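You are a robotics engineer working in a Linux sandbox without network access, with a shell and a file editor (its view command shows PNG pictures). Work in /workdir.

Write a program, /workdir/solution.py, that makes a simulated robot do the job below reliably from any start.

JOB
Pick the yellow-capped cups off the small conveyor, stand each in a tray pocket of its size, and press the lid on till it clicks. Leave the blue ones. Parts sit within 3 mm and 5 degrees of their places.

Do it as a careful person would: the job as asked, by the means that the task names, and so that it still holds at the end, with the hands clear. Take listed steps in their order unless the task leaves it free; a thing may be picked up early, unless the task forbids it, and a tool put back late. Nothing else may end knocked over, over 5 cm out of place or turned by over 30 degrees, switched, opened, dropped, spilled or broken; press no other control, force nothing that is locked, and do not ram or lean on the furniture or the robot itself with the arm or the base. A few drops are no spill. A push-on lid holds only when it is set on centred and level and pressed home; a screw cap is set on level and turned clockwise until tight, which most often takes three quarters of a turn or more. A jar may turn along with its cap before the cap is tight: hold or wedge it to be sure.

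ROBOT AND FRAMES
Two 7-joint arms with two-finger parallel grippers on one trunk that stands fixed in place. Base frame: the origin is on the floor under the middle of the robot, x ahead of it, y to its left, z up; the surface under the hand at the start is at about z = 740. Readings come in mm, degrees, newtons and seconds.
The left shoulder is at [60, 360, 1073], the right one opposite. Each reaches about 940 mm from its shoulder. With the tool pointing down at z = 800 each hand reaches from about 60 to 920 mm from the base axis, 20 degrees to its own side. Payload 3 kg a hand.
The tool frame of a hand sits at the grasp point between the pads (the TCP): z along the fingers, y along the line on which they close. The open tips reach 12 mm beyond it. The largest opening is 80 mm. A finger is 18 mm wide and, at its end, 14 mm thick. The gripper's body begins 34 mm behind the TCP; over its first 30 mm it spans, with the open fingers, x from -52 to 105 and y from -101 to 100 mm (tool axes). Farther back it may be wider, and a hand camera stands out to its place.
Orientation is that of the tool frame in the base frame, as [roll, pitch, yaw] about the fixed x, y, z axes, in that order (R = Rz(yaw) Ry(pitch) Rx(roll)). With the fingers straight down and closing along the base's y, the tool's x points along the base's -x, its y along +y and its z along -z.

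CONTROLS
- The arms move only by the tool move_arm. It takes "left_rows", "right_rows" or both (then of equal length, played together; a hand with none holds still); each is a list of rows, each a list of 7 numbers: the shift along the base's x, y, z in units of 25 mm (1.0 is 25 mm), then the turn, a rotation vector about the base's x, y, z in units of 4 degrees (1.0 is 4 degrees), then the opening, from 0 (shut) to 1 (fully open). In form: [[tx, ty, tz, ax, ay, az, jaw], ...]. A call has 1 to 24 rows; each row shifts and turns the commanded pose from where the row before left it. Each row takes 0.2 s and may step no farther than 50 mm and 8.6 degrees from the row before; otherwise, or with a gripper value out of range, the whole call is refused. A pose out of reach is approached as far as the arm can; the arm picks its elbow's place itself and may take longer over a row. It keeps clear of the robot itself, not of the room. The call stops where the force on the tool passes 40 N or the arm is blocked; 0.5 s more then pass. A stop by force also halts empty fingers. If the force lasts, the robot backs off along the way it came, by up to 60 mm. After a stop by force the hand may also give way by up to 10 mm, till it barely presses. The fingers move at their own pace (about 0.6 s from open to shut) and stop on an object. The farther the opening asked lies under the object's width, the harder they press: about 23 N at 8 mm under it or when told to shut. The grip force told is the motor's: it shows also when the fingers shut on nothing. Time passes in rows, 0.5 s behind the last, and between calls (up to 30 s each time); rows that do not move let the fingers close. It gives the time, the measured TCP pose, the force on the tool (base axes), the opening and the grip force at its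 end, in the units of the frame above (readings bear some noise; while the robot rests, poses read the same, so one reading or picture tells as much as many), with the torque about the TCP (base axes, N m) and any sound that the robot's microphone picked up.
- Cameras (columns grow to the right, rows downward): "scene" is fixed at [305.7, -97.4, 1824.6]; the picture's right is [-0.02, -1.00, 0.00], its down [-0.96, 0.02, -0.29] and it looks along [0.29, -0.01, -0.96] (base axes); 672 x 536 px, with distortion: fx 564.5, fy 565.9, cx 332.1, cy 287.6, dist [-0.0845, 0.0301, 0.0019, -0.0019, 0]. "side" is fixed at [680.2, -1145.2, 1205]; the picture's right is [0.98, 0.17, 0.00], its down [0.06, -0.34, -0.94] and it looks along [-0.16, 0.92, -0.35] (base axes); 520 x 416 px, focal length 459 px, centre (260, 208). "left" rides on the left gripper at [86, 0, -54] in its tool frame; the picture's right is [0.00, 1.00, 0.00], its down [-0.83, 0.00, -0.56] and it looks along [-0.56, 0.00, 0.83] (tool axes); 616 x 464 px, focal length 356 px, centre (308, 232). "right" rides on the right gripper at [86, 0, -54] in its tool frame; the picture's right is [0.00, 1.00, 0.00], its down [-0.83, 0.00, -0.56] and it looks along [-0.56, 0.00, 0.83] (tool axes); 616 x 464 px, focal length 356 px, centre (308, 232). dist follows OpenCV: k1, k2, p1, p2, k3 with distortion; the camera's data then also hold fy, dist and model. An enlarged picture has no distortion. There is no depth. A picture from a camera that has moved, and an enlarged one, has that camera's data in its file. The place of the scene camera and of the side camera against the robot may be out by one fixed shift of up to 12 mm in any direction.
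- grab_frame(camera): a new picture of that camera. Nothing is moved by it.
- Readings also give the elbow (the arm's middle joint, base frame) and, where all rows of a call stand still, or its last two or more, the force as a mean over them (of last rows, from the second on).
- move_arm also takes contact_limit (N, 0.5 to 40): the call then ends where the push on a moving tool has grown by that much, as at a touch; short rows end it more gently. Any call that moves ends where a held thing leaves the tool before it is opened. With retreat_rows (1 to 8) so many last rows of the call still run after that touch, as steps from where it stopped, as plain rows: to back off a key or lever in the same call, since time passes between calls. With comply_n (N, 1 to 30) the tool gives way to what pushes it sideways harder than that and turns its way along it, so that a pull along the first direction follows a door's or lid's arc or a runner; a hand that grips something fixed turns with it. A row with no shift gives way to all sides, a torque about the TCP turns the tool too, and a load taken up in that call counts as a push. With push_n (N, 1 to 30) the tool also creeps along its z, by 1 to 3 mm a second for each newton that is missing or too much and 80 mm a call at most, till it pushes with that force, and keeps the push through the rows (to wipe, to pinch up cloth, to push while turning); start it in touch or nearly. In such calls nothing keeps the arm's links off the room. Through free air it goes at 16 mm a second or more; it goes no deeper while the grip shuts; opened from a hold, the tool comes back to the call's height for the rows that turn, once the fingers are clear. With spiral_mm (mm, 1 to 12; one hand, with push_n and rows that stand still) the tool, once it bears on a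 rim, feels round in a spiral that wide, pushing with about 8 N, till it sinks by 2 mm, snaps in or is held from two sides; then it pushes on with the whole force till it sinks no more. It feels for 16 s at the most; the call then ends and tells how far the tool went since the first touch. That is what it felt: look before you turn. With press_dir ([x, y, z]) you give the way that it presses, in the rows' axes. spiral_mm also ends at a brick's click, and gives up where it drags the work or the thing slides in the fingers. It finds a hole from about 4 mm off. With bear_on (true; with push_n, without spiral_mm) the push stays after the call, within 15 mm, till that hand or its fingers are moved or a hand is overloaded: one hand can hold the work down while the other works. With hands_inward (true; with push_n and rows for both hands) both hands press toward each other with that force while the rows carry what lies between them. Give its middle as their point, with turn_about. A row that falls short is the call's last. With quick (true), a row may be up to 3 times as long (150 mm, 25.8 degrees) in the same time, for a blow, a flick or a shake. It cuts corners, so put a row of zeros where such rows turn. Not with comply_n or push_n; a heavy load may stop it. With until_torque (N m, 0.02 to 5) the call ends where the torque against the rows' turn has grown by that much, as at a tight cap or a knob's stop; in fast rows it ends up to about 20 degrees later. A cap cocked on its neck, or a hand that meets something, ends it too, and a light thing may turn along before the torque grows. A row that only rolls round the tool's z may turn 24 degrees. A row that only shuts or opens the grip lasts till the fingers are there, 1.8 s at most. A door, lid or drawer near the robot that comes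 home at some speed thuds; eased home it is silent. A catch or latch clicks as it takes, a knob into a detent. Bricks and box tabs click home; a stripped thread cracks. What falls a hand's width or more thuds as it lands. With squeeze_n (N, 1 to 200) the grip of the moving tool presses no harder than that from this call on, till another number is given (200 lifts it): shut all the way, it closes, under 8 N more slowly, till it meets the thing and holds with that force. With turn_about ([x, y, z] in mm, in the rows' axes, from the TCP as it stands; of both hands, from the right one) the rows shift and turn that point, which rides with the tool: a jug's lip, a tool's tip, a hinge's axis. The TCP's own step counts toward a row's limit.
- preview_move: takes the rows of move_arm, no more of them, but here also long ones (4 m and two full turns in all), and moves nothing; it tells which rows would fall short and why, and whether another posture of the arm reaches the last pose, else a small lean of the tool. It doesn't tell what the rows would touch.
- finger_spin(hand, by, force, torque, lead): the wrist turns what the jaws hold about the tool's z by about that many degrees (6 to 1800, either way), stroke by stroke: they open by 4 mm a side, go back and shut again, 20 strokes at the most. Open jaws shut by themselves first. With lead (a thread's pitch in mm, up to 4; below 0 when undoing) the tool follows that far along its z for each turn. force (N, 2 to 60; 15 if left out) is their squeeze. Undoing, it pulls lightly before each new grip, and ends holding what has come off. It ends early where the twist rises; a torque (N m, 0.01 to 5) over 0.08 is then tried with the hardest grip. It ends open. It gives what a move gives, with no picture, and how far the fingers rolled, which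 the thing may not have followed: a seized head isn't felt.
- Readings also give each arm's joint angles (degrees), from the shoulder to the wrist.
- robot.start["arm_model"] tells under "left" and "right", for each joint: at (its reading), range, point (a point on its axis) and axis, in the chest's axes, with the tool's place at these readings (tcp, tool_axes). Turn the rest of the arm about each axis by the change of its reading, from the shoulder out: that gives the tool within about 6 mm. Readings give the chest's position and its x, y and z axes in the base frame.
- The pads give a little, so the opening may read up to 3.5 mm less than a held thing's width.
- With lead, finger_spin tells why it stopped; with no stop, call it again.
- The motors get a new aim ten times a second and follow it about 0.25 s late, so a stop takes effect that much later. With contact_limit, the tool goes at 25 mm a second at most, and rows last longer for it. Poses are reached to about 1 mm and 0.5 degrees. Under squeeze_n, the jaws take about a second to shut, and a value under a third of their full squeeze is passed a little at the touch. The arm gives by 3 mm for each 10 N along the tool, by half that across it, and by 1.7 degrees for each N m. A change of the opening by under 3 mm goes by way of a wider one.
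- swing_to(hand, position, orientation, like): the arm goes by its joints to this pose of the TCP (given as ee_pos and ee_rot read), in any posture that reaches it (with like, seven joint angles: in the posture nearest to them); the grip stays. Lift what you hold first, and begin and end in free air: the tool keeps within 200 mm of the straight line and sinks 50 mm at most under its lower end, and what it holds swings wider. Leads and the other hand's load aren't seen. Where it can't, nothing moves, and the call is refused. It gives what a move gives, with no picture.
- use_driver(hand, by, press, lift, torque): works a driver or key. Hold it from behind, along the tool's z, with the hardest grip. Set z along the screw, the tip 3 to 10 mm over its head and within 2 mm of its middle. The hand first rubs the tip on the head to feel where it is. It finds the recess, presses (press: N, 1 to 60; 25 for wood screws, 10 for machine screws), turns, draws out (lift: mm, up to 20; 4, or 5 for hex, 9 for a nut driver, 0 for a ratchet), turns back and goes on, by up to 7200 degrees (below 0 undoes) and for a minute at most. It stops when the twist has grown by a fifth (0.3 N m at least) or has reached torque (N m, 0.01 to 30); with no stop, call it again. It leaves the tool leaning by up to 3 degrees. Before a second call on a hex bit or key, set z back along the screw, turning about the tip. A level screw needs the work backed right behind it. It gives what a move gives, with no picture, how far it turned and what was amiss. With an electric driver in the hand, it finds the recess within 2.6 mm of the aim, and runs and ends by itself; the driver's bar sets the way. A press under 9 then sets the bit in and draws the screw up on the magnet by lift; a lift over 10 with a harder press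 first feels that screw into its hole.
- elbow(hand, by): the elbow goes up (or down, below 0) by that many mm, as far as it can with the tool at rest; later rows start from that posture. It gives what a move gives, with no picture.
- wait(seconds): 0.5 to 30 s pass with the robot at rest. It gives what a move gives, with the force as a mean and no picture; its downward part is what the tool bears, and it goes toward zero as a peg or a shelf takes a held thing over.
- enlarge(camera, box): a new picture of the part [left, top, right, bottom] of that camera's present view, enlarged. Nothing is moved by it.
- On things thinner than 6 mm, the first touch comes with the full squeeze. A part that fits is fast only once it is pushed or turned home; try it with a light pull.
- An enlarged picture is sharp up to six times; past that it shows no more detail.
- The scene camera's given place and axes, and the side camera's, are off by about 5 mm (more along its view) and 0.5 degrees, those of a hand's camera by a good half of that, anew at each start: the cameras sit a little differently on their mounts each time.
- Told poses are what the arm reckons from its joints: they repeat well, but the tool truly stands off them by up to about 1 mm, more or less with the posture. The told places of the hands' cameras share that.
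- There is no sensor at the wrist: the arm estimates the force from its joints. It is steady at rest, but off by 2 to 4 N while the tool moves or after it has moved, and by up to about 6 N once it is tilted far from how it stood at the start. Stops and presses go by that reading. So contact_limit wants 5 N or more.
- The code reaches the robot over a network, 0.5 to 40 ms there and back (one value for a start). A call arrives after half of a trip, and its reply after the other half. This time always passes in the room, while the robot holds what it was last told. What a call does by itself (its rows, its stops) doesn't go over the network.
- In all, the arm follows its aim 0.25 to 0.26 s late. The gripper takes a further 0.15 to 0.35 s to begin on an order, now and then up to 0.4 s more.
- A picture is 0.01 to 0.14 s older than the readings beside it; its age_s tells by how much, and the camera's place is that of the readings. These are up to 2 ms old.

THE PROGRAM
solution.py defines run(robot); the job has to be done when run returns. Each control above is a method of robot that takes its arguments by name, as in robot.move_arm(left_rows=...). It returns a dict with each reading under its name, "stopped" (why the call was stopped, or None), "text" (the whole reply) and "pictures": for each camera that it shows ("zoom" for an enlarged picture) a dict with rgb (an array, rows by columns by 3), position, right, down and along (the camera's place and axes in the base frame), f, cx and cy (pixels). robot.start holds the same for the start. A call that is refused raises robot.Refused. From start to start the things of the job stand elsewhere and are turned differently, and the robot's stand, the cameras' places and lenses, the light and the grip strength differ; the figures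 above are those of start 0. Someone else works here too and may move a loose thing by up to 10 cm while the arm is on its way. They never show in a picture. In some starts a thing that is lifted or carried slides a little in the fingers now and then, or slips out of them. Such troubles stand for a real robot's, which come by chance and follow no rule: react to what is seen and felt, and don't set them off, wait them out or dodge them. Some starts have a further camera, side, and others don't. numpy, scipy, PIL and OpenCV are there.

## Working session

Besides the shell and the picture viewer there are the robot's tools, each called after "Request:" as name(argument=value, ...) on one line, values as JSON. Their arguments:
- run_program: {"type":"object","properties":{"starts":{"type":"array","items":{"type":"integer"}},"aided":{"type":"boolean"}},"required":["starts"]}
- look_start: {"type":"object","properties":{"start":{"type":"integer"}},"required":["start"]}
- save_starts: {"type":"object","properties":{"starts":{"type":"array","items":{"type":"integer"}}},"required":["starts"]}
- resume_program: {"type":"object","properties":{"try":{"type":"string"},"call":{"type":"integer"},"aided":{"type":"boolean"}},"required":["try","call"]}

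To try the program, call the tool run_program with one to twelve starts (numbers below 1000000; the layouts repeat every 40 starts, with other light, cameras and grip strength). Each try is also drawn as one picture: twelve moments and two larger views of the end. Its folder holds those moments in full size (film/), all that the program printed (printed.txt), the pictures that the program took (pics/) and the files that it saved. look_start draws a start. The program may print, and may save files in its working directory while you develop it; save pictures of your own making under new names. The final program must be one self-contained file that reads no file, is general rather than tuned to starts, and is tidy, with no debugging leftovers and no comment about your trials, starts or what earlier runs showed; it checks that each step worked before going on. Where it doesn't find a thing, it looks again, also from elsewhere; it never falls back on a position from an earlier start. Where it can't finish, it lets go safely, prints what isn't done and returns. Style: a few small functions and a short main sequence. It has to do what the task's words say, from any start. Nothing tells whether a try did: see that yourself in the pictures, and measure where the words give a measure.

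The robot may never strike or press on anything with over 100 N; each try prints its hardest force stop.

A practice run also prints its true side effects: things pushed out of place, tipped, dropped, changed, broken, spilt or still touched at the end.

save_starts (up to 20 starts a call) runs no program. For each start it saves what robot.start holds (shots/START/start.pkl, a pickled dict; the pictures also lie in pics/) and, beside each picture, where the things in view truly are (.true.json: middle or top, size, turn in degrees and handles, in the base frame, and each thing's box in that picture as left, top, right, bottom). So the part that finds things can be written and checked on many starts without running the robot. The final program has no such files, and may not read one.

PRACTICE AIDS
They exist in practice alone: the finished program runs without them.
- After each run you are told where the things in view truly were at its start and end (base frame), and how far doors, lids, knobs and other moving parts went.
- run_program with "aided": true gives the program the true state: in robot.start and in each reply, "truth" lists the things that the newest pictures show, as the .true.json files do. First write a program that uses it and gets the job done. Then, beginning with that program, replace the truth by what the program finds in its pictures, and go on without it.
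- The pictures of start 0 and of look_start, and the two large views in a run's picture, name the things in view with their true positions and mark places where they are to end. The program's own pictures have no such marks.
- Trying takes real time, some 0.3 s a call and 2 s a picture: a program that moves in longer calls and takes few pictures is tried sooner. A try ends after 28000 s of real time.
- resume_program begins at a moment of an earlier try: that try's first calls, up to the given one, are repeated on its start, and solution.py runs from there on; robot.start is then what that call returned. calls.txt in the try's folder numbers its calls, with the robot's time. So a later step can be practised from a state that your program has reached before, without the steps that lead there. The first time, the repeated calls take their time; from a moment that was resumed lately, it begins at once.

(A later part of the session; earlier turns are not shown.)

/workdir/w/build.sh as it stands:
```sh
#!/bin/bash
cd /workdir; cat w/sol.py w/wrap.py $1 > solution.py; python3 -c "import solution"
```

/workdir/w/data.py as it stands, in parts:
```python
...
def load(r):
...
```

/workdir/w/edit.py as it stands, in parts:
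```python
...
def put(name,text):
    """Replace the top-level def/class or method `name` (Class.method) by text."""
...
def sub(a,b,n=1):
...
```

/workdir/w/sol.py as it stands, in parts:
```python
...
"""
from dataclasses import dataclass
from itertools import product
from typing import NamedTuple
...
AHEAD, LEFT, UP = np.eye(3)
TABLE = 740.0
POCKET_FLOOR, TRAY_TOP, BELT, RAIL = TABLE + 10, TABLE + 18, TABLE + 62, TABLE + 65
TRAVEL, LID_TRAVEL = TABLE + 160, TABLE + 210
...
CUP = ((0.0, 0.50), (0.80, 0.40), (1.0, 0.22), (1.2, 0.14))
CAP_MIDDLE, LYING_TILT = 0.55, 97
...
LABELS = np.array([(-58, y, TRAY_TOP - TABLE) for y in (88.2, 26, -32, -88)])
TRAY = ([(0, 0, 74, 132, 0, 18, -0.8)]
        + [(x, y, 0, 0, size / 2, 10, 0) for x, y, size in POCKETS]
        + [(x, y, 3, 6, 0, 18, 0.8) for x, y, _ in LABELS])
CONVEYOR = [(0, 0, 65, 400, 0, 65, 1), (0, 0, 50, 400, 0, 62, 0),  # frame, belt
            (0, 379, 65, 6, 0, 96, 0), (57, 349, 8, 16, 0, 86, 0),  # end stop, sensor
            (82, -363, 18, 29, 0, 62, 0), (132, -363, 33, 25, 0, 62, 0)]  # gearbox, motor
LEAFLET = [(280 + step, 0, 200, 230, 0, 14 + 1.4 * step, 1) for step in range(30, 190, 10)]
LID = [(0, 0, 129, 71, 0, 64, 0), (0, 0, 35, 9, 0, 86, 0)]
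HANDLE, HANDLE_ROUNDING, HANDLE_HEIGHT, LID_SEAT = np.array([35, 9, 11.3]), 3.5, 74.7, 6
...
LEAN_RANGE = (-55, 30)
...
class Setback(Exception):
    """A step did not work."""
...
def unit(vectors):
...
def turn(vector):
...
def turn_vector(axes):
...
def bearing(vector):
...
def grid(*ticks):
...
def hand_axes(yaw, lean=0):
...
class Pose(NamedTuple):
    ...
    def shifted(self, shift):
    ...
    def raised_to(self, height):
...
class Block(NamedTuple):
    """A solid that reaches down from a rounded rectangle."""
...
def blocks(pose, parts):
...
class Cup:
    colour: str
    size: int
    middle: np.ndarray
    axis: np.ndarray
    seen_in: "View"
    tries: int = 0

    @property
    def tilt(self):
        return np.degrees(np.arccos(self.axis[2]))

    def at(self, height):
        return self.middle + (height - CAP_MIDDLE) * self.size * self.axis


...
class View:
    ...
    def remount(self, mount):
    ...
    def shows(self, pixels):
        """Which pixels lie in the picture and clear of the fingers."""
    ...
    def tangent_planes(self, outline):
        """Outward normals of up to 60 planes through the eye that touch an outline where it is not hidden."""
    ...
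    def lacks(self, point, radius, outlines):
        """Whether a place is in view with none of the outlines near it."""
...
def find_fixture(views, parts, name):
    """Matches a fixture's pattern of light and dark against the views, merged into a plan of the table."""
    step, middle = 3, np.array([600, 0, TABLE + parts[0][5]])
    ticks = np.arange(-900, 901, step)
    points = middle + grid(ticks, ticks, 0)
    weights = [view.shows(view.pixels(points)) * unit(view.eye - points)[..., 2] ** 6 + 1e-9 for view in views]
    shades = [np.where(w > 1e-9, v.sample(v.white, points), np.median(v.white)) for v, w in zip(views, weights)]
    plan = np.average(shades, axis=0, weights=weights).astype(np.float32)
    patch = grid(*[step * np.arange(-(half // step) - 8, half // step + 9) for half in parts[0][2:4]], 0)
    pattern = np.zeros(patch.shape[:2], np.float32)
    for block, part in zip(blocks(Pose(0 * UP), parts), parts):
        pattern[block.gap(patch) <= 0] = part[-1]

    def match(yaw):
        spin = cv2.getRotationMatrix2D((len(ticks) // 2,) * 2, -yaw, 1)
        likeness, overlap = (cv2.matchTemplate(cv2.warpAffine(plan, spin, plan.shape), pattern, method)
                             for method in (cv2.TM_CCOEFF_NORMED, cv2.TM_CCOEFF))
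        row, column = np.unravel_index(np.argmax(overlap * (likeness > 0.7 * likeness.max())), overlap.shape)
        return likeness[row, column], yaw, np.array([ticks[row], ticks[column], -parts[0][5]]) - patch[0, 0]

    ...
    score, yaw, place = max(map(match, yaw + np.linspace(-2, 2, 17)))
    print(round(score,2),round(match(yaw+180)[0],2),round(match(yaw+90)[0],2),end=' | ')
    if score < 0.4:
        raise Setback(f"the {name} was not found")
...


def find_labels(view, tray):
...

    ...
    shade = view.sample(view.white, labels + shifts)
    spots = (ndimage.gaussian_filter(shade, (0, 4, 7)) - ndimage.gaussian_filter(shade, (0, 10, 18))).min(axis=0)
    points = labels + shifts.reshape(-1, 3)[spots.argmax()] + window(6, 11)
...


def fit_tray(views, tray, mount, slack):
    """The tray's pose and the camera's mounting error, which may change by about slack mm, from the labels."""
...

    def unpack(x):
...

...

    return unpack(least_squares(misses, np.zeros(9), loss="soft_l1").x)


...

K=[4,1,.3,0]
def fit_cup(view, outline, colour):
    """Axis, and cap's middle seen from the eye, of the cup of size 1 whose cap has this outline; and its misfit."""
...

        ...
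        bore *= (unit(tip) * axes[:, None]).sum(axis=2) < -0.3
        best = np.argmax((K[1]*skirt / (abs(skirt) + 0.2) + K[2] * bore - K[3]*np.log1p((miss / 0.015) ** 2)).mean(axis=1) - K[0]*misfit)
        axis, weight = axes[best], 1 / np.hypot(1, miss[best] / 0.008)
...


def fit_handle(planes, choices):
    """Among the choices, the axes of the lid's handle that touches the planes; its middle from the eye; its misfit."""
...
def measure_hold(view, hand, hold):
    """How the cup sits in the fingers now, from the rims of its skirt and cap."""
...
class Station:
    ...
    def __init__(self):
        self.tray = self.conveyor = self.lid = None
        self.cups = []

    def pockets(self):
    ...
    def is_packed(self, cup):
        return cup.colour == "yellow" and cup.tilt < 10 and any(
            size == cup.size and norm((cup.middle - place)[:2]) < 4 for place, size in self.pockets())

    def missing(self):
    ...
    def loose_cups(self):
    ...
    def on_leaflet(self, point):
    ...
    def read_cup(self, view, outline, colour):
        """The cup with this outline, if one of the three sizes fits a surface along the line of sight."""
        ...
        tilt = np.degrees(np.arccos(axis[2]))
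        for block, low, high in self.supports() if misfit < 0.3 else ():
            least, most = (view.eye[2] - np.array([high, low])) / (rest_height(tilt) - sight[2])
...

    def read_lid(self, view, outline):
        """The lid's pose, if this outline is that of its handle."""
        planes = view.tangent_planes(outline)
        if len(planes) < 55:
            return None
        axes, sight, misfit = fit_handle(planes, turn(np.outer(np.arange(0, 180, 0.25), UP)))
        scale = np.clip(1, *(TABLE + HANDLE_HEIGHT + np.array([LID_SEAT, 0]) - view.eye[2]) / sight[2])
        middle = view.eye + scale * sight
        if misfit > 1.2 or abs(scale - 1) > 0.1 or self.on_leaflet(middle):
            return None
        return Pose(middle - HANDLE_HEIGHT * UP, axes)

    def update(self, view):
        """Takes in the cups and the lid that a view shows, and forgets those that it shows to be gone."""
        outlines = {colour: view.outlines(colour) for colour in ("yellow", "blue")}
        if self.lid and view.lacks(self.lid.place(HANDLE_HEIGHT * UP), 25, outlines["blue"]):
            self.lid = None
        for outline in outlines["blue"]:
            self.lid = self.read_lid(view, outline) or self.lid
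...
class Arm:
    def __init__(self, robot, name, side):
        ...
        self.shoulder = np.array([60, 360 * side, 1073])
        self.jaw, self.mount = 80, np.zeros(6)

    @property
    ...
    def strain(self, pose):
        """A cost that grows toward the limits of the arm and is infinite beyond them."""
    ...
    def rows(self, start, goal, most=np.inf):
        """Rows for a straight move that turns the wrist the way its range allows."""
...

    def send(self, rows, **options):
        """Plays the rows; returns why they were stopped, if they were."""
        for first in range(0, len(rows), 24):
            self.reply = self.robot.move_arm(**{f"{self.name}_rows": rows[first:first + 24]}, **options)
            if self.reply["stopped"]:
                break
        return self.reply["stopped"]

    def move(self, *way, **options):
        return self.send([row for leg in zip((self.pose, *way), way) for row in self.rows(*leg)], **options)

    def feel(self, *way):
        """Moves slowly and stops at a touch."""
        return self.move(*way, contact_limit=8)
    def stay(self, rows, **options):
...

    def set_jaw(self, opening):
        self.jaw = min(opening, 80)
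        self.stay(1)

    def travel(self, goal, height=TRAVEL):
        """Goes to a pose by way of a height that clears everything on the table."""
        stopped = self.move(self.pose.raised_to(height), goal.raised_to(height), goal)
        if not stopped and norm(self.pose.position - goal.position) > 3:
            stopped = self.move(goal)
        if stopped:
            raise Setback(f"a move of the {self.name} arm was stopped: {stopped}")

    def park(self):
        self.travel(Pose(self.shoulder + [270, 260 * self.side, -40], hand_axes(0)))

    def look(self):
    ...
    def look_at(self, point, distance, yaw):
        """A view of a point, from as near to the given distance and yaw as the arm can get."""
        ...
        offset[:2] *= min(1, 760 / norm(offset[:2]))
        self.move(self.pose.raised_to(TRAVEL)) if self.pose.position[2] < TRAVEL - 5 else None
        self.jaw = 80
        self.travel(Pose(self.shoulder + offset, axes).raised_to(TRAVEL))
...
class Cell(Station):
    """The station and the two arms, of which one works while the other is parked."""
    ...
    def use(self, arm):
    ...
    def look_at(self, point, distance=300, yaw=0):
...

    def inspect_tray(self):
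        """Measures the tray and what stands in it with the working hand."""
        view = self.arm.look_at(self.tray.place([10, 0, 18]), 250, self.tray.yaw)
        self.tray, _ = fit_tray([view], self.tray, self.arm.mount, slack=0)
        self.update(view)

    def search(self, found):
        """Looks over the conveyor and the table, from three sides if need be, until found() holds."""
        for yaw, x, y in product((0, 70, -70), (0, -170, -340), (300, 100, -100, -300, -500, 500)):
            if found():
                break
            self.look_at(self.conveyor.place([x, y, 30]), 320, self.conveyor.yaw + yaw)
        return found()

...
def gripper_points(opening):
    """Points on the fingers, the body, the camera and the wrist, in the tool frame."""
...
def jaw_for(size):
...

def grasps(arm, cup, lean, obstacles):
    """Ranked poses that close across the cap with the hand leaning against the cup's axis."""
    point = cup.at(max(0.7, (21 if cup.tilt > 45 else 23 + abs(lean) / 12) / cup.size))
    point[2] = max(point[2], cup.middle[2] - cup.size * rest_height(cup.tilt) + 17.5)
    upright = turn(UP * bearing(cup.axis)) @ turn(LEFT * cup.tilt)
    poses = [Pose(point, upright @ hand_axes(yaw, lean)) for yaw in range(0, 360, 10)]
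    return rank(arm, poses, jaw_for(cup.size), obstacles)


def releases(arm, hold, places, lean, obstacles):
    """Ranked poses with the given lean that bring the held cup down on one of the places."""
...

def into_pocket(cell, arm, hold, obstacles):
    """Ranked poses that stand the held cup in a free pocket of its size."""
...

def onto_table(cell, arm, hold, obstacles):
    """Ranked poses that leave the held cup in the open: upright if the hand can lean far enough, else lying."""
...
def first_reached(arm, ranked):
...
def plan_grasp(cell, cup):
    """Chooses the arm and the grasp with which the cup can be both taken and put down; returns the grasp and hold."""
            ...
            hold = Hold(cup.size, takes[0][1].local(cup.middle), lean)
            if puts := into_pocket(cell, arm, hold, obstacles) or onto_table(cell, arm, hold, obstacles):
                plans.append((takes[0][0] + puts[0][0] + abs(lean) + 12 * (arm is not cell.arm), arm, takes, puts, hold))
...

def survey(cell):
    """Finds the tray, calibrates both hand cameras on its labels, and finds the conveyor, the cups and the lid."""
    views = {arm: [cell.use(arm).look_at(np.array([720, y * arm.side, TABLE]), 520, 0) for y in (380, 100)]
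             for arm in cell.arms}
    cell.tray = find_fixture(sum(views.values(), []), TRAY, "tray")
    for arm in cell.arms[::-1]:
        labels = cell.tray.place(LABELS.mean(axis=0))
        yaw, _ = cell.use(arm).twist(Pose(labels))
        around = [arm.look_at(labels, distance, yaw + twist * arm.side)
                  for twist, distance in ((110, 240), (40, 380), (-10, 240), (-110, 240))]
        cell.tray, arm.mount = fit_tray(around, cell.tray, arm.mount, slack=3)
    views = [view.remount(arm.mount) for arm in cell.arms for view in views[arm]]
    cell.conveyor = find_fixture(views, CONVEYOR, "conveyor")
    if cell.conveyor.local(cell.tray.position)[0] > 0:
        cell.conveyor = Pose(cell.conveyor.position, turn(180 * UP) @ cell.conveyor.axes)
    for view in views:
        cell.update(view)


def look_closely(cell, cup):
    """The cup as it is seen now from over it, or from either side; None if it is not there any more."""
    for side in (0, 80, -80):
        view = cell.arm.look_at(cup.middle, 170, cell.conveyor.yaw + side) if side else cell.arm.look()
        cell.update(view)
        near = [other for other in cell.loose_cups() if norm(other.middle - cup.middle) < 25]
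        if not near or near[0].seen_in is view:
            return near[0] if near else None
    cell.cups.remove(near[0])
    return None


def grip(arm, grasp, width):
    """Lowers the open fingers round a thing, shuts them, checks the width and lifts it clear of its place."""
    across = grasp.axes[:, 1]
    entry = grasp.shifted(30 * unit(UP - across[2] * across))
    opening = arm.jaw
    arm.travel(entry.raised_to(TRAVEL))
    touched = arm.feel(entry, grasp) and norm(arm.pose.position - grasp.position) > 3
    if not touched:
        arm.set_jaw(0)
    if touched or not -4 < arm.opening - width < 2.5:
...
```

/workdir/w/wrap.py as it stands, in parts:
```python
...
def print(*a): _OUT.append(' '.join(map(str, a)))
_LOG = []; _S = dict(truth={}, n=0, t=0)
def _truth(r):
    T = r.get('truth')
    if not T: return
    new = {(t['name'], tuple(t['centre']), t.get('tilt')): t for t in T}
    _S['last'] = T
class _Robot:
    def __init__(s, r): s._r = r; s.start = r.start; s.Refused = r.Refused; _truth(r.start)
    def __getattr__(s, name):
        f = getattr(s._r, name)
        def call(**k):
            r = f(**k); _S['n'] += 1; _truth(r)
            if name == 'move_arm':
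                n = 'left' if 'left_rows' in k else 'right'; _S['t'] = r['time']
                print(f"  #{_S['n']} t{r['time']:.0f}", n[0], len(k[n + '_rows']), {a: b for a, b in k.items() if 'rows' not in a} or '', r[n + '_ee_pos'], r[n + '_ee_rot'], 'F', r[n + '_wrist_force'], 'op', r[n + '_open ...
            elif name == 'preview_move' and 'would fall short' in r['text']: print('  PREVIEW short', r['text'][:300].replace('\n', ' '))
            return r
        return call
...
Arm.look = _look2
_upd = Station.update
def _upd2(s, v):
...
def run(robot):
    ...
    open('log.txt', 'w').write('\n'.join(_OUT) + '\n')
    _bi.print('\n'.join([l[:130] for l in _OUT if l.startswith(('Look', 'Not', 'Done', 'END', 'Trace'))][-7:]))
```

View /workdir/w/m1.png

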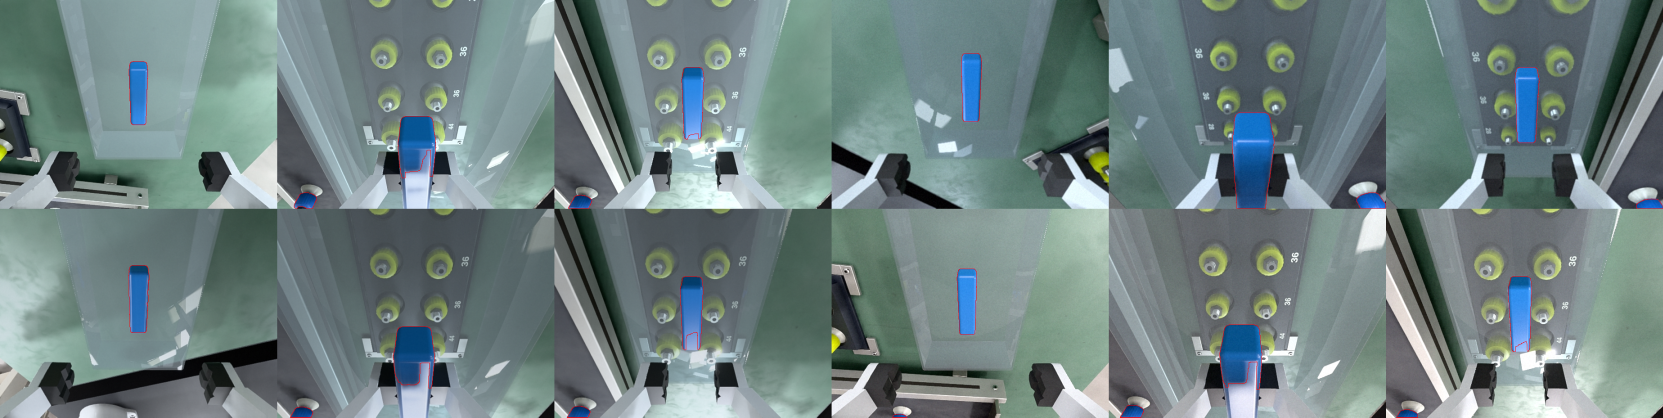

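```bash
cd /workdir/w; cp sol.py sol_v1.py; python3 - <<'E'
from edit import *
sub("from dataclasses import dataclass\n","from dataclasses import dataclass, field\n")
sub("print(round(score,2),round(match(yaw+180)[0],2),round(match(yaw+90)[0],2),end=' | ')\n    if score < 0.4:","if score < 0.3:")
sub("K=[4,1,.3,0]\n","")
sub("(K[1]*skirt / (abs(skirt) + 0.2) + K[2] * bore - K[3]*np.log1p((miss / 0.015) ** 2)).mean(axis=1) - K[0]*misfit)","(skirt / (abs(skirt) + 0.2) + 0.3 * bore).mean(axis=1) - 4 * misfit)")
sub('''TRAY = ([(0, 0, 74, 132, 0, 18, -0.8)]
''','''TRAY = ([(0, 0, 74, 132, 0, 7, -0.8), (0, 0, 68, 126, 0, 18, -0.8)]  # flange, body
        + [(x * i, y * j, a, b, 0, 7, 0.8) for x, y, a, b in ((82, 124, 7, 23), (66, 140, 23, 7))  # brackets
           for i in (-1, 1) for j in (-1, 1)]
''')
sub("    tries: int = 0\n","    tried: list = field(default_factory=list)  # the closing direction of each attempt to grip it\n")
sub("""(0, 10, 18))).min(axis=0)""","""(0, 10, 18)))""")
sub("""    spots = (ndimage.gaussian_filter(shade, (0, 4, 7)) - ndimage.gaussian_filter(shade, (0, 10, 18)))""","""    spots = ndimage.gaussian_filter(shade, (0, 4, 7)) - ndimage.gaussian_filter(shade, (0, 10, 18))
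    spots = np.sort(spots, axis=0)[1]  # one label may be hidden""")
sub('''    return unpack(least_squares(misses, np.zeros(9), loss="soft_l1").x)''','''    rough = least_squares(misses, np.zeros(9), loss="soft_l1").x
    return unpack(least_squares(misses, rough, loss="cauchy").x)''')
sub('cup.tilt < 10 and','cup.tilt < 6.5 and')
put('Station.obstacles','''
    def all_found(self):
        return self.lid is not None and len(self.loose_cups()) >= self.missing()

    def lid_covers_tray(self):
        return self.lid is not None and any(blocks(self.lid, LID)[0].gap(place) < 35 for place, _ in self.pockets())

    def clutter(self, without=None):
        """Blocks round the lid and the cups."""
        found = blocks(self.lid, LID) if self.lid else []
        for cup, (height, radius) in product(self.cups, CUP):
            if cup is not without:
                top = cup.at(height) + UP * (radius * cup.size * norm(cup.axis[:2]) + 2)
                found.append(Block(Pose(top), (0, 0), radius * cup.size))
        return found

    def obstacles(self, without=None):
        """Blocks round everything; the table comes first."""
        fixtures = blocks(self.tray, TRAY[:10]) + blocks(self.conveyor, CONVEYOR + LEAFLET)
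        return [Block(self.tray, (0, 0), 1000)] + fixtures + self.clutter(without)
''')
put('Station.supports','''
    def supports(self, tilt):
        """The surfaces that a cup can rest on, as (block, lowest level, highest level)."""
        frame, _, _, _, gearbox, _ = blocks(self.conveyor, CONVEYOR)
        found = [(frame, BELT, RAIL), (gearbox, BELT, RAIL)]
        if self.lid and not self.lid_covers_tray():
            lid = blocks(self.lid, LID)[0]
            found.append((lid, lid.top.position[2], lid.top.position[2]))
        found += [(Block(Pose(place), (0, 0), size / 2 - 10), POCKET_FLOOR, POCKET_FLOOR) for place, size in self.pockets()]
        found.append((blocks(self.tray, TRAY)[1], POCKET_FLOOR if tilt > 6 else TRAY_TOP, TRAY_TOP))
        return found + [(Block(self.tray, (89, 147), 0), TABLE, TABLE + 7), (Block(self.tray, (0, 0), 1000), TABLE, TABLE)]
''')
sub("self.supports() if","self.supports(tilt) if")
put('Station.read_lid','''
    def read_lid(self, view, outline):
        """The lid's pose, if this outline is that of its handle: level if that fits, else as it leans."""
        if not view.shows(outline).all():
            return None
        planes = view.tangent_planes(outline)
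        axes, sight, misfit = fit_handle(planes, turn(np.outer(np.arange(0, 180, 0.25), UP)))
        to_table = (TABLE + HANDLE_HEIGHT - view.eye[2]) / sight[2]
        if misfit < norm(sight) / 500 and abs(to_table - 1) < 0.01 + norm(sight) / 8000:
            sight *= to_table
        elif norm(sight) < 350:
            leans = turn(grid(range(-30, 31, 2), range(-30, 31, 2), range(-20, 21)).reshape(-1, 3))
            axes, sight, misfit = fit_handle(planes, axes @ leans)
        lid = Pose(view.eye + sight - HANDLE_HEIGHT * axes[:, 2], axes)
        lowest = lid.place(grid((-129, 129), (-71, 71), 0))[..., 2].min()
        plausible = misfit < norm(sight) / 500 and -15 < lowest - TABLE < 65 and not self.on_leaflet(view.eye + sight)
        return lid if plausible else None
''')
put('Station.update','''
    def update(self, view, of_tray=False):
        """Takes in the cups and the lid that a view shows, and forgets those that it shows to be gone.

        Only a view of the whole tray can tell that a packed cup has left its place.
        """
        outlines = {colour: view.outlines(colour) for colour in view.masks}
        if self.lid and view.lacks(self.lid.place(HANDLE_HEIGHT * UP), 25, outlines["blue"]):
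            self.lid = None
        for outline in outlines["blue"]:
            self.lid = self.read_lid(view, outline) or self.lid
        cups = [cup for colour in outlines for outline in outlines[colour]
                if (cup := self.read_cup(view, outline, colour))]
        for old in self.cups:
            new = next((cup for cup in cups if norm(cup.middle - old.middle) < 20), None)
            if self.is_packed(old) and (not of_tray or new and norm(new.middle - old.middle) < 6):
                cups = [cup for cup in cups if cup is not new] + [old]
            elif new:
                new.tried = old.tried
            elif not view.lacks(old.middle, 0.55 * old.size, outlines[old.colour]):
                cups.append(old)
        self.cups = cups
''')
sub("        self.jaw, self.mount = 80, np.zeros(6)\n","""        self.jaw, self.mount, self.clicked = 80, np.zeros(6), False
        self.load = None  # the Hold of a cup, or the Pose at which the held lid can be put back
""")
put('Arm.send','''
    def send(self, rows, **options):
        """Plays the rows; returns why they were stopped, if they were."""
        for first in range(0, len(rows), 24):
            self.reply = self.robot.move_arm(**{f"{self.name}_rows": rows[first:first + 24]}, **options)
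            self.clicked |= any(sound in str(self.reply.get("heard")) for sound in ("snap", "click"))
            if self.load and (self.opening < 3 or "left the tool" in str(self.reply["stopped"])):
                self.load = None
                raise Setback("what the hand held has slipped out")
            if self.reply["stopped"]:
                break
        return self.reply["stopped"]
''')
put('Arm.set_jaw','''
    def set_jaw(self, opening):
        self.jaw = min(opening, 80)
        self.stay(1)

    def rise(self, height=TRAVEL):
        if self.pose.position[2] < height - 3:
            self.move(self.pose.raised_to(height))

    def let_go(self):
        self.load = None
        self.set_jaw(self.opening + 11)
        self.rise()
''')
put('Arm.travel','''
    def travel(self, goal, height=TRAVEL):
        """Goes to a pose by way of a height that clears everything on the table."""
        way = [pose.raised_to(height) for pose in (self.pose, goal) if pose.position[2] < height - 3]
        stopped = self.move(*way, goal)
        if not stopped and norm(self.pose.position - goal.position) > 3:
            stopped = self.move(goal)
        if stopped or norm(self.pose.position - goal.position) > 30:
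            raise Setback(f"the {self.name} arm did not get where it was sent")
''')
sub("        self.move(self.pose.raised_to(TRAVEL)) if self.pose.position[2] < TRAVEL - 5 else None\n","        self.rise()\n")
put('Cell.inspect_tray','''
    def inspect_tray(self):
        """Measures the tray and what stands in it with the working hand, from another side if need be."""
        for side in (0, 35, -35):
            view = self.arm.look_at(self.tray.place([10, 0, 18]), 250 + 2 * abs(side), self.tray.yaw + side)
            try:
                guess = find_fixture([view], TRAY, "tray") if side else self.tray
                self.tray, _ = fit_tray([view], guess, self.arm.mount, slack=0)
                return self.update(view, of_tray=True)
            except Setback:
                self.update(view)
        raise Setback("the tray could not be measured")
''')
put('Cell.search','''
    def search(self, near):
        """Looks over the conveyor and the table, from a place outward and from three sides, until nothing is missing."""
        places = self.conveyor.place(grid((10, -170, -340), range(-500, 501, 200), 30).reshape(-1, 3))
        places = [np.r_[near[:2], TABLE + 30]] + sorted(places, key=lambda place: norm(place - near))
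        for group in (places[:5], places[5:]):
            for side, place in product((0, 70, -70), group):
                if self.all_found() or self.lid_covers_tray():
                    return
                self.look_at(place, 300, self.conveyor.yaw + side)
''')
put('rank','''
def rank(arm, poses, opening, obstacles, leeway=3):
    """The poses that are within reach and touch nothing, as (cost, pose), the roomiest and easiest first.

    A pose is raised by up to the leeway where the hand would graze something.
    """
    poses = [pose for pose in poses if arm.strain(pose) < np.inf]
    if not poses:
        return []
    shape = gripper_points(opening)
    points = np.array([pose.place(shape) for pose in poses])
    beside, above = np.stack([block.offsets(points) for block in obstacles if block.gap(points[:, 0]).min() < 220], axis=1)
    lifts = np.where(beside < 1.5, 1.5 - above, 0).max(axis=(0, 2), initial=0)
    gaps = np.maximum(beside, above + lifts[:, None]).min(axis=2)
    costs = 0.3 * (np.maximum(10 - gaps, 0) ** 2).sum(axis=0) + 4 * lifts
    costs += [arm.strain(pose) + norm(turn_vector(pose.axes.T @ arm.pose.axes)) / 30 for pose in poses]
    return [(costs[k], poses[k].shifted(lifts[k] * UP)) for k in np.argsort(costs) if lifts[k] <= leeway]
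''')
put('Block.gap','''
    def offsets(self, points):
        """How far the points are beside it, and how far above its top."""
        local = self.top.local(points)
        return norm(np.maximum(abs(local[..., :2]) - self.half, 0), axis=-1) - self.rounding, local[..., 2]

    def gap(self, points):
        return np.maximum(*self.offsets(points))
''')
put('grasps','''
def grasps(arm, cup, lean, obstacles):
    """Ranked poses that close across the cap, leaning against the cup's axis, and unlike the last ones tried."""
    point = cup.at(max(0.62, (20 if cup.tilt > 45 else 21.5 + min(abs(lean) / 8, 3)) / cup.size))
    upright = turn(UP * bearing(cup.axis)) @ turn(LEFT * cup.tilt)
    poses = [Pose(point, upright @ hand_axes(yaw, lean)) for yaw in range(0, 360, 10)]
    ranked = rank(arm, poses, jaw_for(cup.size), obstacles, leeway=7 if cup.tilt > 45 else 4)
    return sorted(((cost + 100 * sum(abs(pose.axes[:, 1] @ way) > 0.93 for way in cup.tried), pose)
                   for cost, pose in ranked), key=lambda choice: choice[0])
''')
put('into_pocket','''
def into_pocket(cell, arm, hold, without=None):
    """Ranked poses that stand the held cup in a free pocket of its size."""
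    free = [place for place, size in cell.pockets()
            if size == hold.size and all(block.gap(place) > size / 2 for block in cell.clutter(without))]
    return releases(arm, hold, free, hold.lean, cell.obstacles(without))
''')
put('onto_table','''
def onto_table(cell, arm, hold, without=None):
    """Ranked poses that leave the held cup in the open: upright if the hand can lean far enough, else lying."""
    lean, obstacles = np.clip(hold.lean, *LEAN_RANGE), cell.obstacles(without)
    if abs(hold.lean - lean) > 25:
        lean = hold.lean - np.sign(hold.lean) * LYING_TILT
    spots = cell.tray.place([(-160, -120, 0), (-160, 0, 0), (-160, 120, 0), (-80, -240, 0), (-80, 240, 0)])
    free = [spot for spot in spots if all(block.gap(spot) > 55 for block in obstacles[1:])]
    return [(cost + 150 + 3 * abs(hold.lean - lean), pose) for cost, pose in releases(arm, hold, free, lean, obstacles)]
''')
sub("into_pocket(cell, arm, hold, obstacles) or onto_table(cell, arm, hold, obstacles)","into_pocket(cell, arm, hold, cup) or onto_table(cell, arm, hold, cup)")
s=open(F).read()
s=s[:s.index('def survey(cell)')]+'''def survey(cell):
    """Finds the tray, calibrates both hand cameras on its labels, and finds the conveyor, the cups and the lid."""
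    cell.arms[0].park()
    views = {arm: [cell.use(arm).look_at(np.array([x, y * arm.side, TABLE]), 520, 0)
                   for x, y in ((580, 250), (750, 430), (750, 100))] for arm in cell.arms[::-1]}
    cell.tray = find_fixture(sum(views.values(), []), TRAY, "tray")
    for arm in cell.arms:
        labels = cell.tray.place(LABELS.mean(axis=0))
        yaw, _ = cell.use(arm).twist(Pose(labels))
        around = [arm.look_at(labels, distance, yaw + twist * arm.side)
                  for twist, distance in ((110, 240), (40, 380), (-10, 240), (-110, 240))]
        cell.tray, arm.mount = fit_tray(around, cell.tray, arm.mount, slack=3)
    views = [view.remount(arm.mount) for arm in cell.arms for view in views[arm]]
    cell.conveyor = find_fixture(views, CONVEYOR, "conveyor")
    if cell.conveyor.local(cell.tray.position)[0] > 0:
        cell.conveyor = Pose(cell.conveyor.position, turn(180 * UP) @ cell.conveyor.axes)
    for view in views:
        cell.update(view)
    cell.search(cell.conveyor.position)
    cell.lid_rest = cell.lid


def grip(arm, grasp, width, load):
    """Lowers the open fingers round a thing, shuts them, checks the width and lifts it clear of its place."""
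    across, opening = grasp.axes[:, 1], arm.jaw
    back = 30 * unit(UP - across[2] * across)
    arm.travel(grasp.shifted(back).raised_to(TRAVEL))
    touched = arm.feel(grasp.shifted(back), grasp) and norm(arm.pose.position - grasp.position) > 3
    if not touched:
        arm.set_jaw(0)
    if touched or not -4 < arm.opening - width < 2.5:
        arm.set_jaw(opening)
        arm.move(arm.pose.shifted(back))
        raise Setback("the hand met something on the way down" if touched else "the grip missed")
    arm.load = load
    arm.move(grasp.shifted(back))


def put_down(cell):
    """Sets what the hand holds on a free part of the table, or else on what is under it, and lets go."""
    arm = cell.arm
    goal = arm.load if isinstance(arm.load, Pose) else first_reached(arm, onto_table(cell, arm, arm.load))
    if goal:
        height = LID_TRAVEL if goal is arm.load else TRAVEL
        arm.travel(goal.raised_to(height), height)
    arm.feel(goal.shifted(-2 * UP) if goal else arm.pose.shifted((TABLE - arm.pose.position[2]) * UP))
    arm.let_go()
    cell.look_at(np.r_[arm.pose.position[:2], TABLE + 30], 300, cell.conveyor.yaw)


def look_closely(cell, cup, grasp):
    """The cup as it is now, seen from over the grasp or else from one of three sides."""
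    arm = cell.arm
    for side in (None, 0, 80, -80) if cup.tilt < 30 else (0, 80, -80):
        if side is None:
            arm.travel(grasp.raised_to(TRAVEL))
        view = arm.look() if side is None else arm.look_at(cup.middle, 190, cell.conveyor.yaw + side)
        cell.update(view)
        near = [other for other in cell.loose_cups() if other.tried is cup.tried]
        if not near:
            break
        if near[0].seen_in is view:
            return near[0]
    cell.cups = [other for other in cell.cups if other not in near]
    raise Setback("a cup is not as it was seen before")


def pick_cup(cell, cup):
    """Goes over a cup, measures it again with the hand that is to take it, and picks it up."""
    closing = np.zeros(3)
    try:
        grasp, hold = plan_grasp(cell, cup)
        for _ in range(3):
            arm, cup = cell.arm, look_closely(cell, cup, grasp)
            grasp, hold = plan_grasp(cell, cup)
            if cell.arm is arm:
                break
        closing, cell.arm.jaw = grasp.axes[:, 1], jaw_for(cup.size)
        grip(cell.arm, grasp, 0.8 * cup.size, hold)
    finally:
        cup.tried.append(closing)
    cell.cups = [other for other in cell.cups if other.tried is not cup.tried]


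def seat_cup(cell):
    """Lowers the held cup into a pocket of its size and lets go; returns False if it does not reach the floor."""
    arm = cell.arm
    goal = first_reached(arm, into_pocket(cell, arm, arm.load))
    if not goal:
        return False
    floor = min((place for place, _ in cell.pockets()), key=lambda place: norm(place - goal.place(arm.load.middle)))
    arm.travel(goal.shifted(65 * UP))
    if arm.feel(goal.shifted(24 * UP)) or arm.opening < 0.6 * arm.load.size:
        return False
    view = arm.look()
    hold = arm.load = measure_hold(view, arm.pose, arm.load)
    ranked = releases(arm, hold, [floor], hold.lean, cell.obstacles())
    goal = next((pose for _, pose in ranked if pose.axes[:, 1] @ goal.axes[:, 1] > 0.99), None)
    if not goal:
        return False
    arm.feel(goal.shifted(14 * UP), goal.shifted(-3 * UP))
    if 2.5 < arm.pose.position[2] - goal.position[2] < 12:
        arm.stay(4, push_n=8, spiral_mm=5, press_dir=[0, 0, -1])
    if arm.pose.position[2] - goal.position[2] > 3:
        return False
    arm.let_go()
    cell.cups.append(Cup("yellow", hold.size, floor + CAP_MIDDLE * hold.size * UP, UP, view))
    return True


def pack_cup(cell):
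    """Packs the next cup, from large to small. Fallen ones are stood up first, while there is room round them."""
    if not cell.loose_cups():
        raise Setback("a yellow-capped cup is missing")
    pick_cup(cell, min(cell.loose_cups(), key=lambda cup: (
        len(cup.tried) // 2, cup.tilt < 45, -cup.size, norm(cup.middle - cell.arm.shoulder))))
    if not seat_cup(cell):
        put_down(cell)
    cell.inspect_tray()


def on_handle(arm, lid):
    """The hand's pose on the handle of a lid with this pose, the way round that suits the wrist."""
    poses = [Pose(lid.place((HANDLE_HEIGHT + 3.5) * UP), lid.axes @ hand_axes(yaw)) for yaw in (0, 180)]
    return min(poses, key=lambda pose: abs(arm.twist(pose)[1]))


def pick_lid(cell):
    """Measures the lid again from close by and picks it up by its handle."""
    if not cell.lid:
        raise Setback("the lid is missing")
    lid, cell.lid = cell.lid, None
    arm = cell.arm
    for side in (0, 70, -70):
        if not cell.lid:
            cell.update(arm.look_at(lid.place(HANDLE_HEIGHT * UP), 190, sum(arm.twist(on_handle(arm, lid))) + side))
    if not cell.lid or norm(cell.lid.position - lid.position) > 40:
        raise Setback("the lid is not where it was seen before")
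    arm.jaw, arm.clicked = 40, False
    grip(arm, on_handle(arm, cell.lid), 2 * HANDLE[1], on_handle(arm, cell.lid_rest or cell.lid))


def handle_offset(arm):
    """How far the middle of the held lid's handle lies from the middle of the grip, along the handle."""
    view, hand = arm.look(), arm.pose
    for outline in view.outlines("blue"):
        planes = view.tangent_planes(outline)
        if len(planes) > 15:
            _, sight, misfit = fit_handle(planes, hand.axes[None])
            along, across, down = hand.local(view.eye + sight)
            if misfit < 0.5 and abs(across) < 4 and abs(down) < 20:
                return along
    raise Setback("the lid does not hang straight in the hand")


def close_tray(cell):
    """Sets the lid on the full tray, presses until it clicks, and looks at it from above."""
    arm = cell.arm
    pick_lid(cell)
    goal = on_handle(arm, Pose(cell.tray.place(LID_SEAT * UP), cell.tray.axes @ turn(90 * UP)))
    cell.lid = None
    arm.travel(goal.shifted(75 * UP), LID_TRAVEL)
    goal = goal.shifted(-handle_offset(arm) * goal.axes[:, 0])
    arm.feel(goal.shifted(60 * UP), goal.shifted(-3 * UP))
    for force in (22, 30):
        if not arm.clicked and arm.pose.position[2] - goal.position[2] < 16:
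            arm.stay(10, push_n=force, **({"spiral_mm": 5} if force > 22 else {}))
    if not arm.clicked:
        raise Setback("the lid did not click")
    arm.let_go()
    cell.update(arm.look_at(goal.position, 190, cell.tray.yaw))


def next_step(cell):
    """Does the next piece of the job that what has been seen calls for."""
    if cell.missing() and not cell.lid_covers_tray():
        return pack_cup(cell)
    places = [pose.position for pose in (cell.lid, cell.lid_rest, cell.tray) if pose]
    arm = min(cell.arms, key=lambda arm: max(norm(place - arm.shoulder) for place in places))
    if cell.lid_covers_tray():
        cell.use(arm)
        pick_lid(cell)
        cell.lid = None
        put_down(cell)
        cell.inspect_tray()
    elif arm is not cell.arm:
        cell.use(arm)
        cell.inspect_tray()
    else:
        close_tray(cell)


def recover(cell):
    """Sets down whatever the hand still holds, and looks for what has moved or fallen."""
    place = cell.arm.pose.position
    cell.arm.stay(5)
    if cell.arm.load:
        put_down(cell)
    cell.look_at(np.r_[place[:2], TABLE + 30], 300, cell.conveyor.yaw)
    if not cell.lid_covers_tray():
        cell.inspect_tray()
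    cell.search(place)


def work(cell):
    """Takes step after step until the lid has clicked, and takes stock again after each one that fails."""
    setbacks, step = [], next_step
    for _ in range(70):
        if cell.arm.clicked and not cell.missing() and not cell.arm.load:
            return
        try:
            step(cell)
            step = next_step
        except Setback as setback:
            setbacks.append(str(setback))
            if len(setbacks) > 20 or sum("missing" in reason for reason in setbacks) > 2:
                raise
            print(f"Looking again: {setback}.")
            step = recover
    raise Setback("too many steps were needed")


def run(robot):
    cell = Cell(robot)
    try:
        survey(cell)
        work(cell)
        print("Done: the cups are packed and the lid has clicked.")
    except (Setback, robot.Refused) as reason:
        print(f"Not done: {reason}. {cell.missing()} pockets are empty and the lid is not on.")
    if cell.arm.load:
        put_down(cell)
    cell.arm.park()
'''
s=s.replace("self.tray = self.conveyor = self.lid = None","self.tray = self.conveyor = self.lid = self.lid_rest = None")
open(F,'w').write(s)
w=open('wrap.py').read()
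a=w.index('def _truth'); b=w.index('class _Robot')
w=w[:a]+'''def _truth(r):
    T = r.get('truth')
    if not T: return
    old = _S.get('last', []); _S['last'] = T; c = _S.get('cell')
    if not c or c.arm.name + '_ee_pos' not in r: return
    a = c.arm; hand = Pose(np.array(r[a.name + '_ee_pos']), Rotation.from_euler('xyz', r[a.name + '_ee_rot'], degrees=True).as_matrix())
    held = None
    if a.load:
        held = min(T, key=lambda t: norm(t['centre'] - hand.position) + 100 * (('lid' in t['name']) != isinstance(a.load, Pose))); loc = hand.local(np.array(held['centre']))
        if _S.get('loc') is not None and norm(loc - _S['loc']) > 3: print('EVENT slide', held['name'], loc - _S['loc'], 'tilt', held['tilt'], 't', r['time'])
        _S['loc'] = loc
    else: _S['loc'] = None
    if [t['name'] for t in T] == [t['name'] for t in old]:
        for t, o in zip(T, old):
            if t is not held and norm(np.subtract(t['centre'], o['centre'])) > 6: print('EVENT moved', t['name'], o['centre'], t['centre'], 'tilt', t['tilt'], 't', r['time'])
'''+w[b:]
w=w.replace("'Trace'))][-7:]","'Trace', 'EVENT'))][-9:]")
open('wrap.py','w').write(w)
E
./build.sh
```

```text
(no output)
```

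Request:
run_program(starts=[19,6,7,8], aided=true)

```text
start 19: the program ran to its end; ended at 96 s after 51 calls; force stops 0; side effects: none; picture: runs/011_start19/film.png
truly, at the start (base frame, mm): large yellow-capped cup middle [768.0, 174.0, 828.0], turned -112.0 degrees; large yellow-capped cup middle [729.0, -290.0, 828.0], turned -53.0 degrees; medium yellow-capped cup middle [724.0, 91.0, 823.0], turned -18.0 degrees; medium yellow-capped cup middle [786.0, 99.0, 825.0], turned -53.0 degrees; medium yellow-capped cup middle [759.0, -225.0, 823.0], turned 58.0 degrees; medium yellow-capped cup middle [834.0, -541.0, 823.0], turned -10.0 degrees; small yellow-capped cup middle [713.0, -88.0, 819.0], turned -163.0 degrees; small yellow-capped cup middle [761.0, -632.0, 752.0], turned -121.0 degrees; clear lid middle [473.0, 170.0, 783.0], turned 112.0 degrees; medium blue-capped cup middle [749.0, 30.0, 823.0], turned -90.0 degrees; black pocket tray middle [565.0, -170.0, 749.0], turned -90.0 degrees; small blue-capped cup middle [747.0, -165.0, 819.0], turned -70.0 degrees; large blue-capped cup middle [757.0, -360.0, 828.0], turned -50.0 degrees
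truly, at the end (base frame, mm): large yellow-capped cup middle [768.0, 174.0, 828.0], turned -112.0 degrees; large yellow-capped cup middle [729.0, -290.0, 828.0], turned -53.0 degrees; medium yellow-capped cup middle [724.0, 91.0, 823.0], turned -18.0 degrees; medium yellow-capped cup middle [786.0, 99.0, 825.0], turned -53.0 degrees; medium yellow-capped cup middle [759.0, -225.0, 823.0], turned 58.0 degrees; medium yellow-capped cup middle [834.0, -541.0, 823.0], turned -10.0 degrees; small yellow-capped cup middle [713.0, -88.0, 819.0], turned -163.0 degrees; small yellow-capped cup middle [404.0, -291.0, 752.0], turned -95.0 degrees; clear lid middle [473.0, 170.0, 783.0], turned 112.0 degrees; black pocket tray middle [565.0, -170.0, 749.0], turned -90.0 degrees; small blue-capped cup middle [747.0, -165.0, 819.0], turned -70.0 degrees; large blue-capped cup middle [757.0, -360.0, 828.0], turned -50.0 degrees; medium blue-capped cup middle [749.0, 30.0, 823.0], turned -90.0 degrees; cup kit leaflet middle [940.0, -163.0, 873.0], turned -96.0 degrees
Traceback (most recent call last):
  File "solution.py", line 1011, in run
    try: _run(_Robot(robot))
         ~~~~^^^^^^^^^^^^^
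END t 95.5 calls 51 pics 17

start 6: the program ran to its end; ended at 46 s after 24 calls; force stops 0; side effects: none; picture: runs/011_start6/film.png
truly, at the start (base frame, mm): large yellow-capped cup middle [734.0, 163.0, 828.0], turned -13.0 degrees; large yellow-capped cup middle [747.0, -279.0, 828.0], turned -56.0 degrees; medium yellow-capped cup middle [758.0, 83.0, 823.0], turned -3.0 degrees; medium yellow-capped cup middle [789.0, -101.0, 826.0], turned -142.0 degrees; medium yellow-capped cup middle [783.0, -215.0, 825.0], turned 179.0 degrees; medium yellow-capped cup middle [750.0, -426.0, 823.0], turned 90.0 degrees; small yellow-capped cup middle [722.0, -67.0, 819.0], turned 152.0 degrees; small yellow-capped cup middle [774.0, -492.0, 819.0], turned -151.0 degrees; clear lid middle [541.0, 165.0, 783.0], turned 77.0 degrees; black pocket tray middle [565.0, -170.0, 749.0], turned -90.0 degrees; small blue-capped cup middle [747.0, -165.0, 819.0], turned -70.0 degrees; large blue-capped cup middle [757.0, -360.0, 828.0], turned -50.0 degrees; medium blue-capped cup middle [749.0, 30.0, 823.0], turned -90.0 degrees
truly, at the end (base frame, mm): large yellow-capped cup middle [734.0, 163.0, 828.0], turned -13.0 degrees; large yellow-capped cup middle [747.0, -279.0, 828.0], turned -56.0 degrees; medium yellow-capped cup middle [758.0, 83.0, 823.0], turned -3.0 degrees; medium yellow-capped cup middle [789.0, -101.0, 826.0], turned -142.0 degrees; medium yellow-capped cup middle [783.0, -215.0, 825.0], turned 179.0 degrees; medium yellow-capped cup middle [750.0, -426.0, 823.0], turned 90.0 degrees; small yellow-capped cup middle [722.0, -67.0, 819.0], turned 152.0 degrees; small yellow-capped cup middle [774.0, -492.0, 819.0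], turned -151.0 degrees; clear lid middle [541.0, 165.0, 783.0], turned 77.0 degrees; scrap tray middle [570.0, -860.0, 757.0], turned -90.0 degrees
Not done: the tray is not where it was seen. 8 pockets are empty and the lid is not on.
END t 46.4 calls 24 pics 10

start 7: the program ran to its end; ended at 83 s after 51 calls; force stops 0; side effects: none; picture: runs/011_start7/film.png
truly, at the start (base frame, mm): large yellow-capped cup middle [767.0, 210.0, 828.0], turned 93.0 degrees; large yellow-capped cup middle [729.0, -240.0, 828.0], turned -53.0 degrees; medium yellow-capped cup middle [757.0, 145.0, 823.0], turned -46.0 degrees; medium yellow-capped cup middle [760.0, 15.0, 823.0], turned 21.0 degrees; medium yellow-capped cup middle [763.0, -175.0, 823.0], turned 63.0 degrees; medium yellow-capped cup middle [766.0, -56.0, 823.0], turned -73.0 degrees; small yellow-capped cup middle [707.0, -48.0, 820.0], turned -158.0 degrees; small yellow-capped cup middle [719.0, -484.0, 819.0], turned -14.0 degrees; clear lid middle [475.0, 202.0, 783.0], turned -40.0 degrees; medium blue-capped cup middle [749.0, 80.0, 823.0], turned -90.0 degrees; black pocket tray middle [565.0, -120.0, 749.0], turned -90.0 degrees; large blue-capped cup middle [757.0, -310.0, 828.0], turned -50.0 degrees; small blue-capped cup middle [747.0, -115.0, 819.0], turned -70.0 degrees
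truly, at the end (base frame, mm): large yellow-capped cup middle [767.0, 210.0, 828.0], turned 93.0 degrees; large yellow-capped cup middle [539.0, -33.0, 776.0], turned -53.0 degrees; medium yellow-capped cup middle [757.0, 145.0, 823.0], turned -46.0 degrees; medium yellow-capped cup middle [760.0, 15.0, 823.0], turned 21.0 degrees; medium yellow-capped cup middle [763.0, -175.0, 823.0], turned 63.0 degrees; medium yellow-capped cup middle [766.0, -56.0, 823.0], turned -73.0 degrees; small yellow-capped cup middle [707.0, -48.0, 820.0], turned -158.0 degrees; small yellow-capped cup middle [719.0, -484.0, 819.0], turned -14.0 degrees; clear lid middle [475.0, 202.0, 783.0], turned -40.0 degrees; black pocket tray middle [565.0, -120.0, 749.0], turned -90.0 degrees; small blue-capped cup middle [747.0, -115.0, 819.0], turned -70.0 degrees; large blue-capped cup middle [757.0, -310.0, 828.0], turned -50.0 degrees; medium blue-capped cup middle [749.0, 80.0, 823.0], turned -90.0 degrees; cup kit leaflet middle [919.0, -82.0, 873.0], turned -87.0 degrees
Traceback (most recent call last):
  File "solution.py", line 1011, in run
    try: _run(_Robot(robot))
         ~~~~^^^^^^^^^^^^^
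END t 83.4 calls 51 pics 17

start 8: the program ran to its end; ended at 84 s after 51 calls; force stops 0; side effects: none; picture: runs/011_start8/film.png
truly, at the start (base frame, mm): large yellow-capped cup middle [721.0, 176.0, 828.0], turned -99.0 degrees; large yellow-capped cup middle [729.0, -290.0, 828.0], turned -53.0 degrees; medium yellow-capped cup middle [754.0, 104.0, 823.0], turned -12.0 degrees; medium yellow-capped cup middle [740.0, -107.0, 823.0], turned 13.0 degrees; medium yellow-capped cup middle [759.0, -225.0, 823.0], turned 58.0 degrees; medium yellow-capped cup middle [732.0, -482.0, 823.0], turned -74.0 degrees; small yellow-capped cup middle [699.0, -214.0, 821.0], turned 55.0 degrees; small yellow-capped cup middle [790.0, -509.0, 821.0], turned -17.0 degrees; clear lid middle [538.0, 163.0, 783.0], turned -113.0 degrees; medium blue-capped cup middle [749.0, 30.0, 823.0], turned -90.0 degrees; black pocket tray middle [565.0, -170.0, 749.0], turned -90.0 degrees; small blue-capped cup middle [747.0, -165.0, 819.0], turned -70.0 degrees; large blue-capped cup middle [757.0, -360.0, 828.0], turned -50.0 degrees
truly, at the end (base frame, mm): large yellow-capped cup middle [721.0, 176.0, 828.0], turned -99.0 degrees; large yellow-capped cup middle [599.0, -82.0, 776.0], turned -53.0 degrees; medium yellow-capped cup middle [754.0, 104.0, 823.0], turned -12.0 degrees; medium yellow-capped cup middle [740.0, -107.0, 823.0], turned 13.0 degrees; medium yellow-capped cup middle [759.0, -225.0, 823.0], turned 58.0 degrees; medium yellow-capped cup middle [732.0, -482.0, 823.0], turned -74.0 degrees; small yellow-capped cup middle [699.0, -214.0, 821.0], turned 55.0 degrees; small yellow-capped cup middle [790.0, -509.0, 821.0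], turned -17.0 degrees; clear lid middle [538.0, 163.0, 783.0], turned -113.0 degrees; black pocket tray middle [565.0, -170.0, 749.0], turned -90.0 degrees; small blue-capped cup middle [747.0, -165.0, 819.0], turned -70.0 degrees; large blue-capped cup middle [757.0, -360.0, 828.0], turned -50.0 degrees; medium blue-capped cup middle [749.0, 30.0, 823.0], turned -90.0 degrees; cup kit leaflet middle [935.0, -257.0, 873.0], turned -92.0 degrees
Traceback (most recent call last):
  File "solution.py", line 1011, in run
    try: _run(_Robot(robot))
         ~~~~^^^^^^^^^^^^^
END t 83.7 calls 51 pics 17
```

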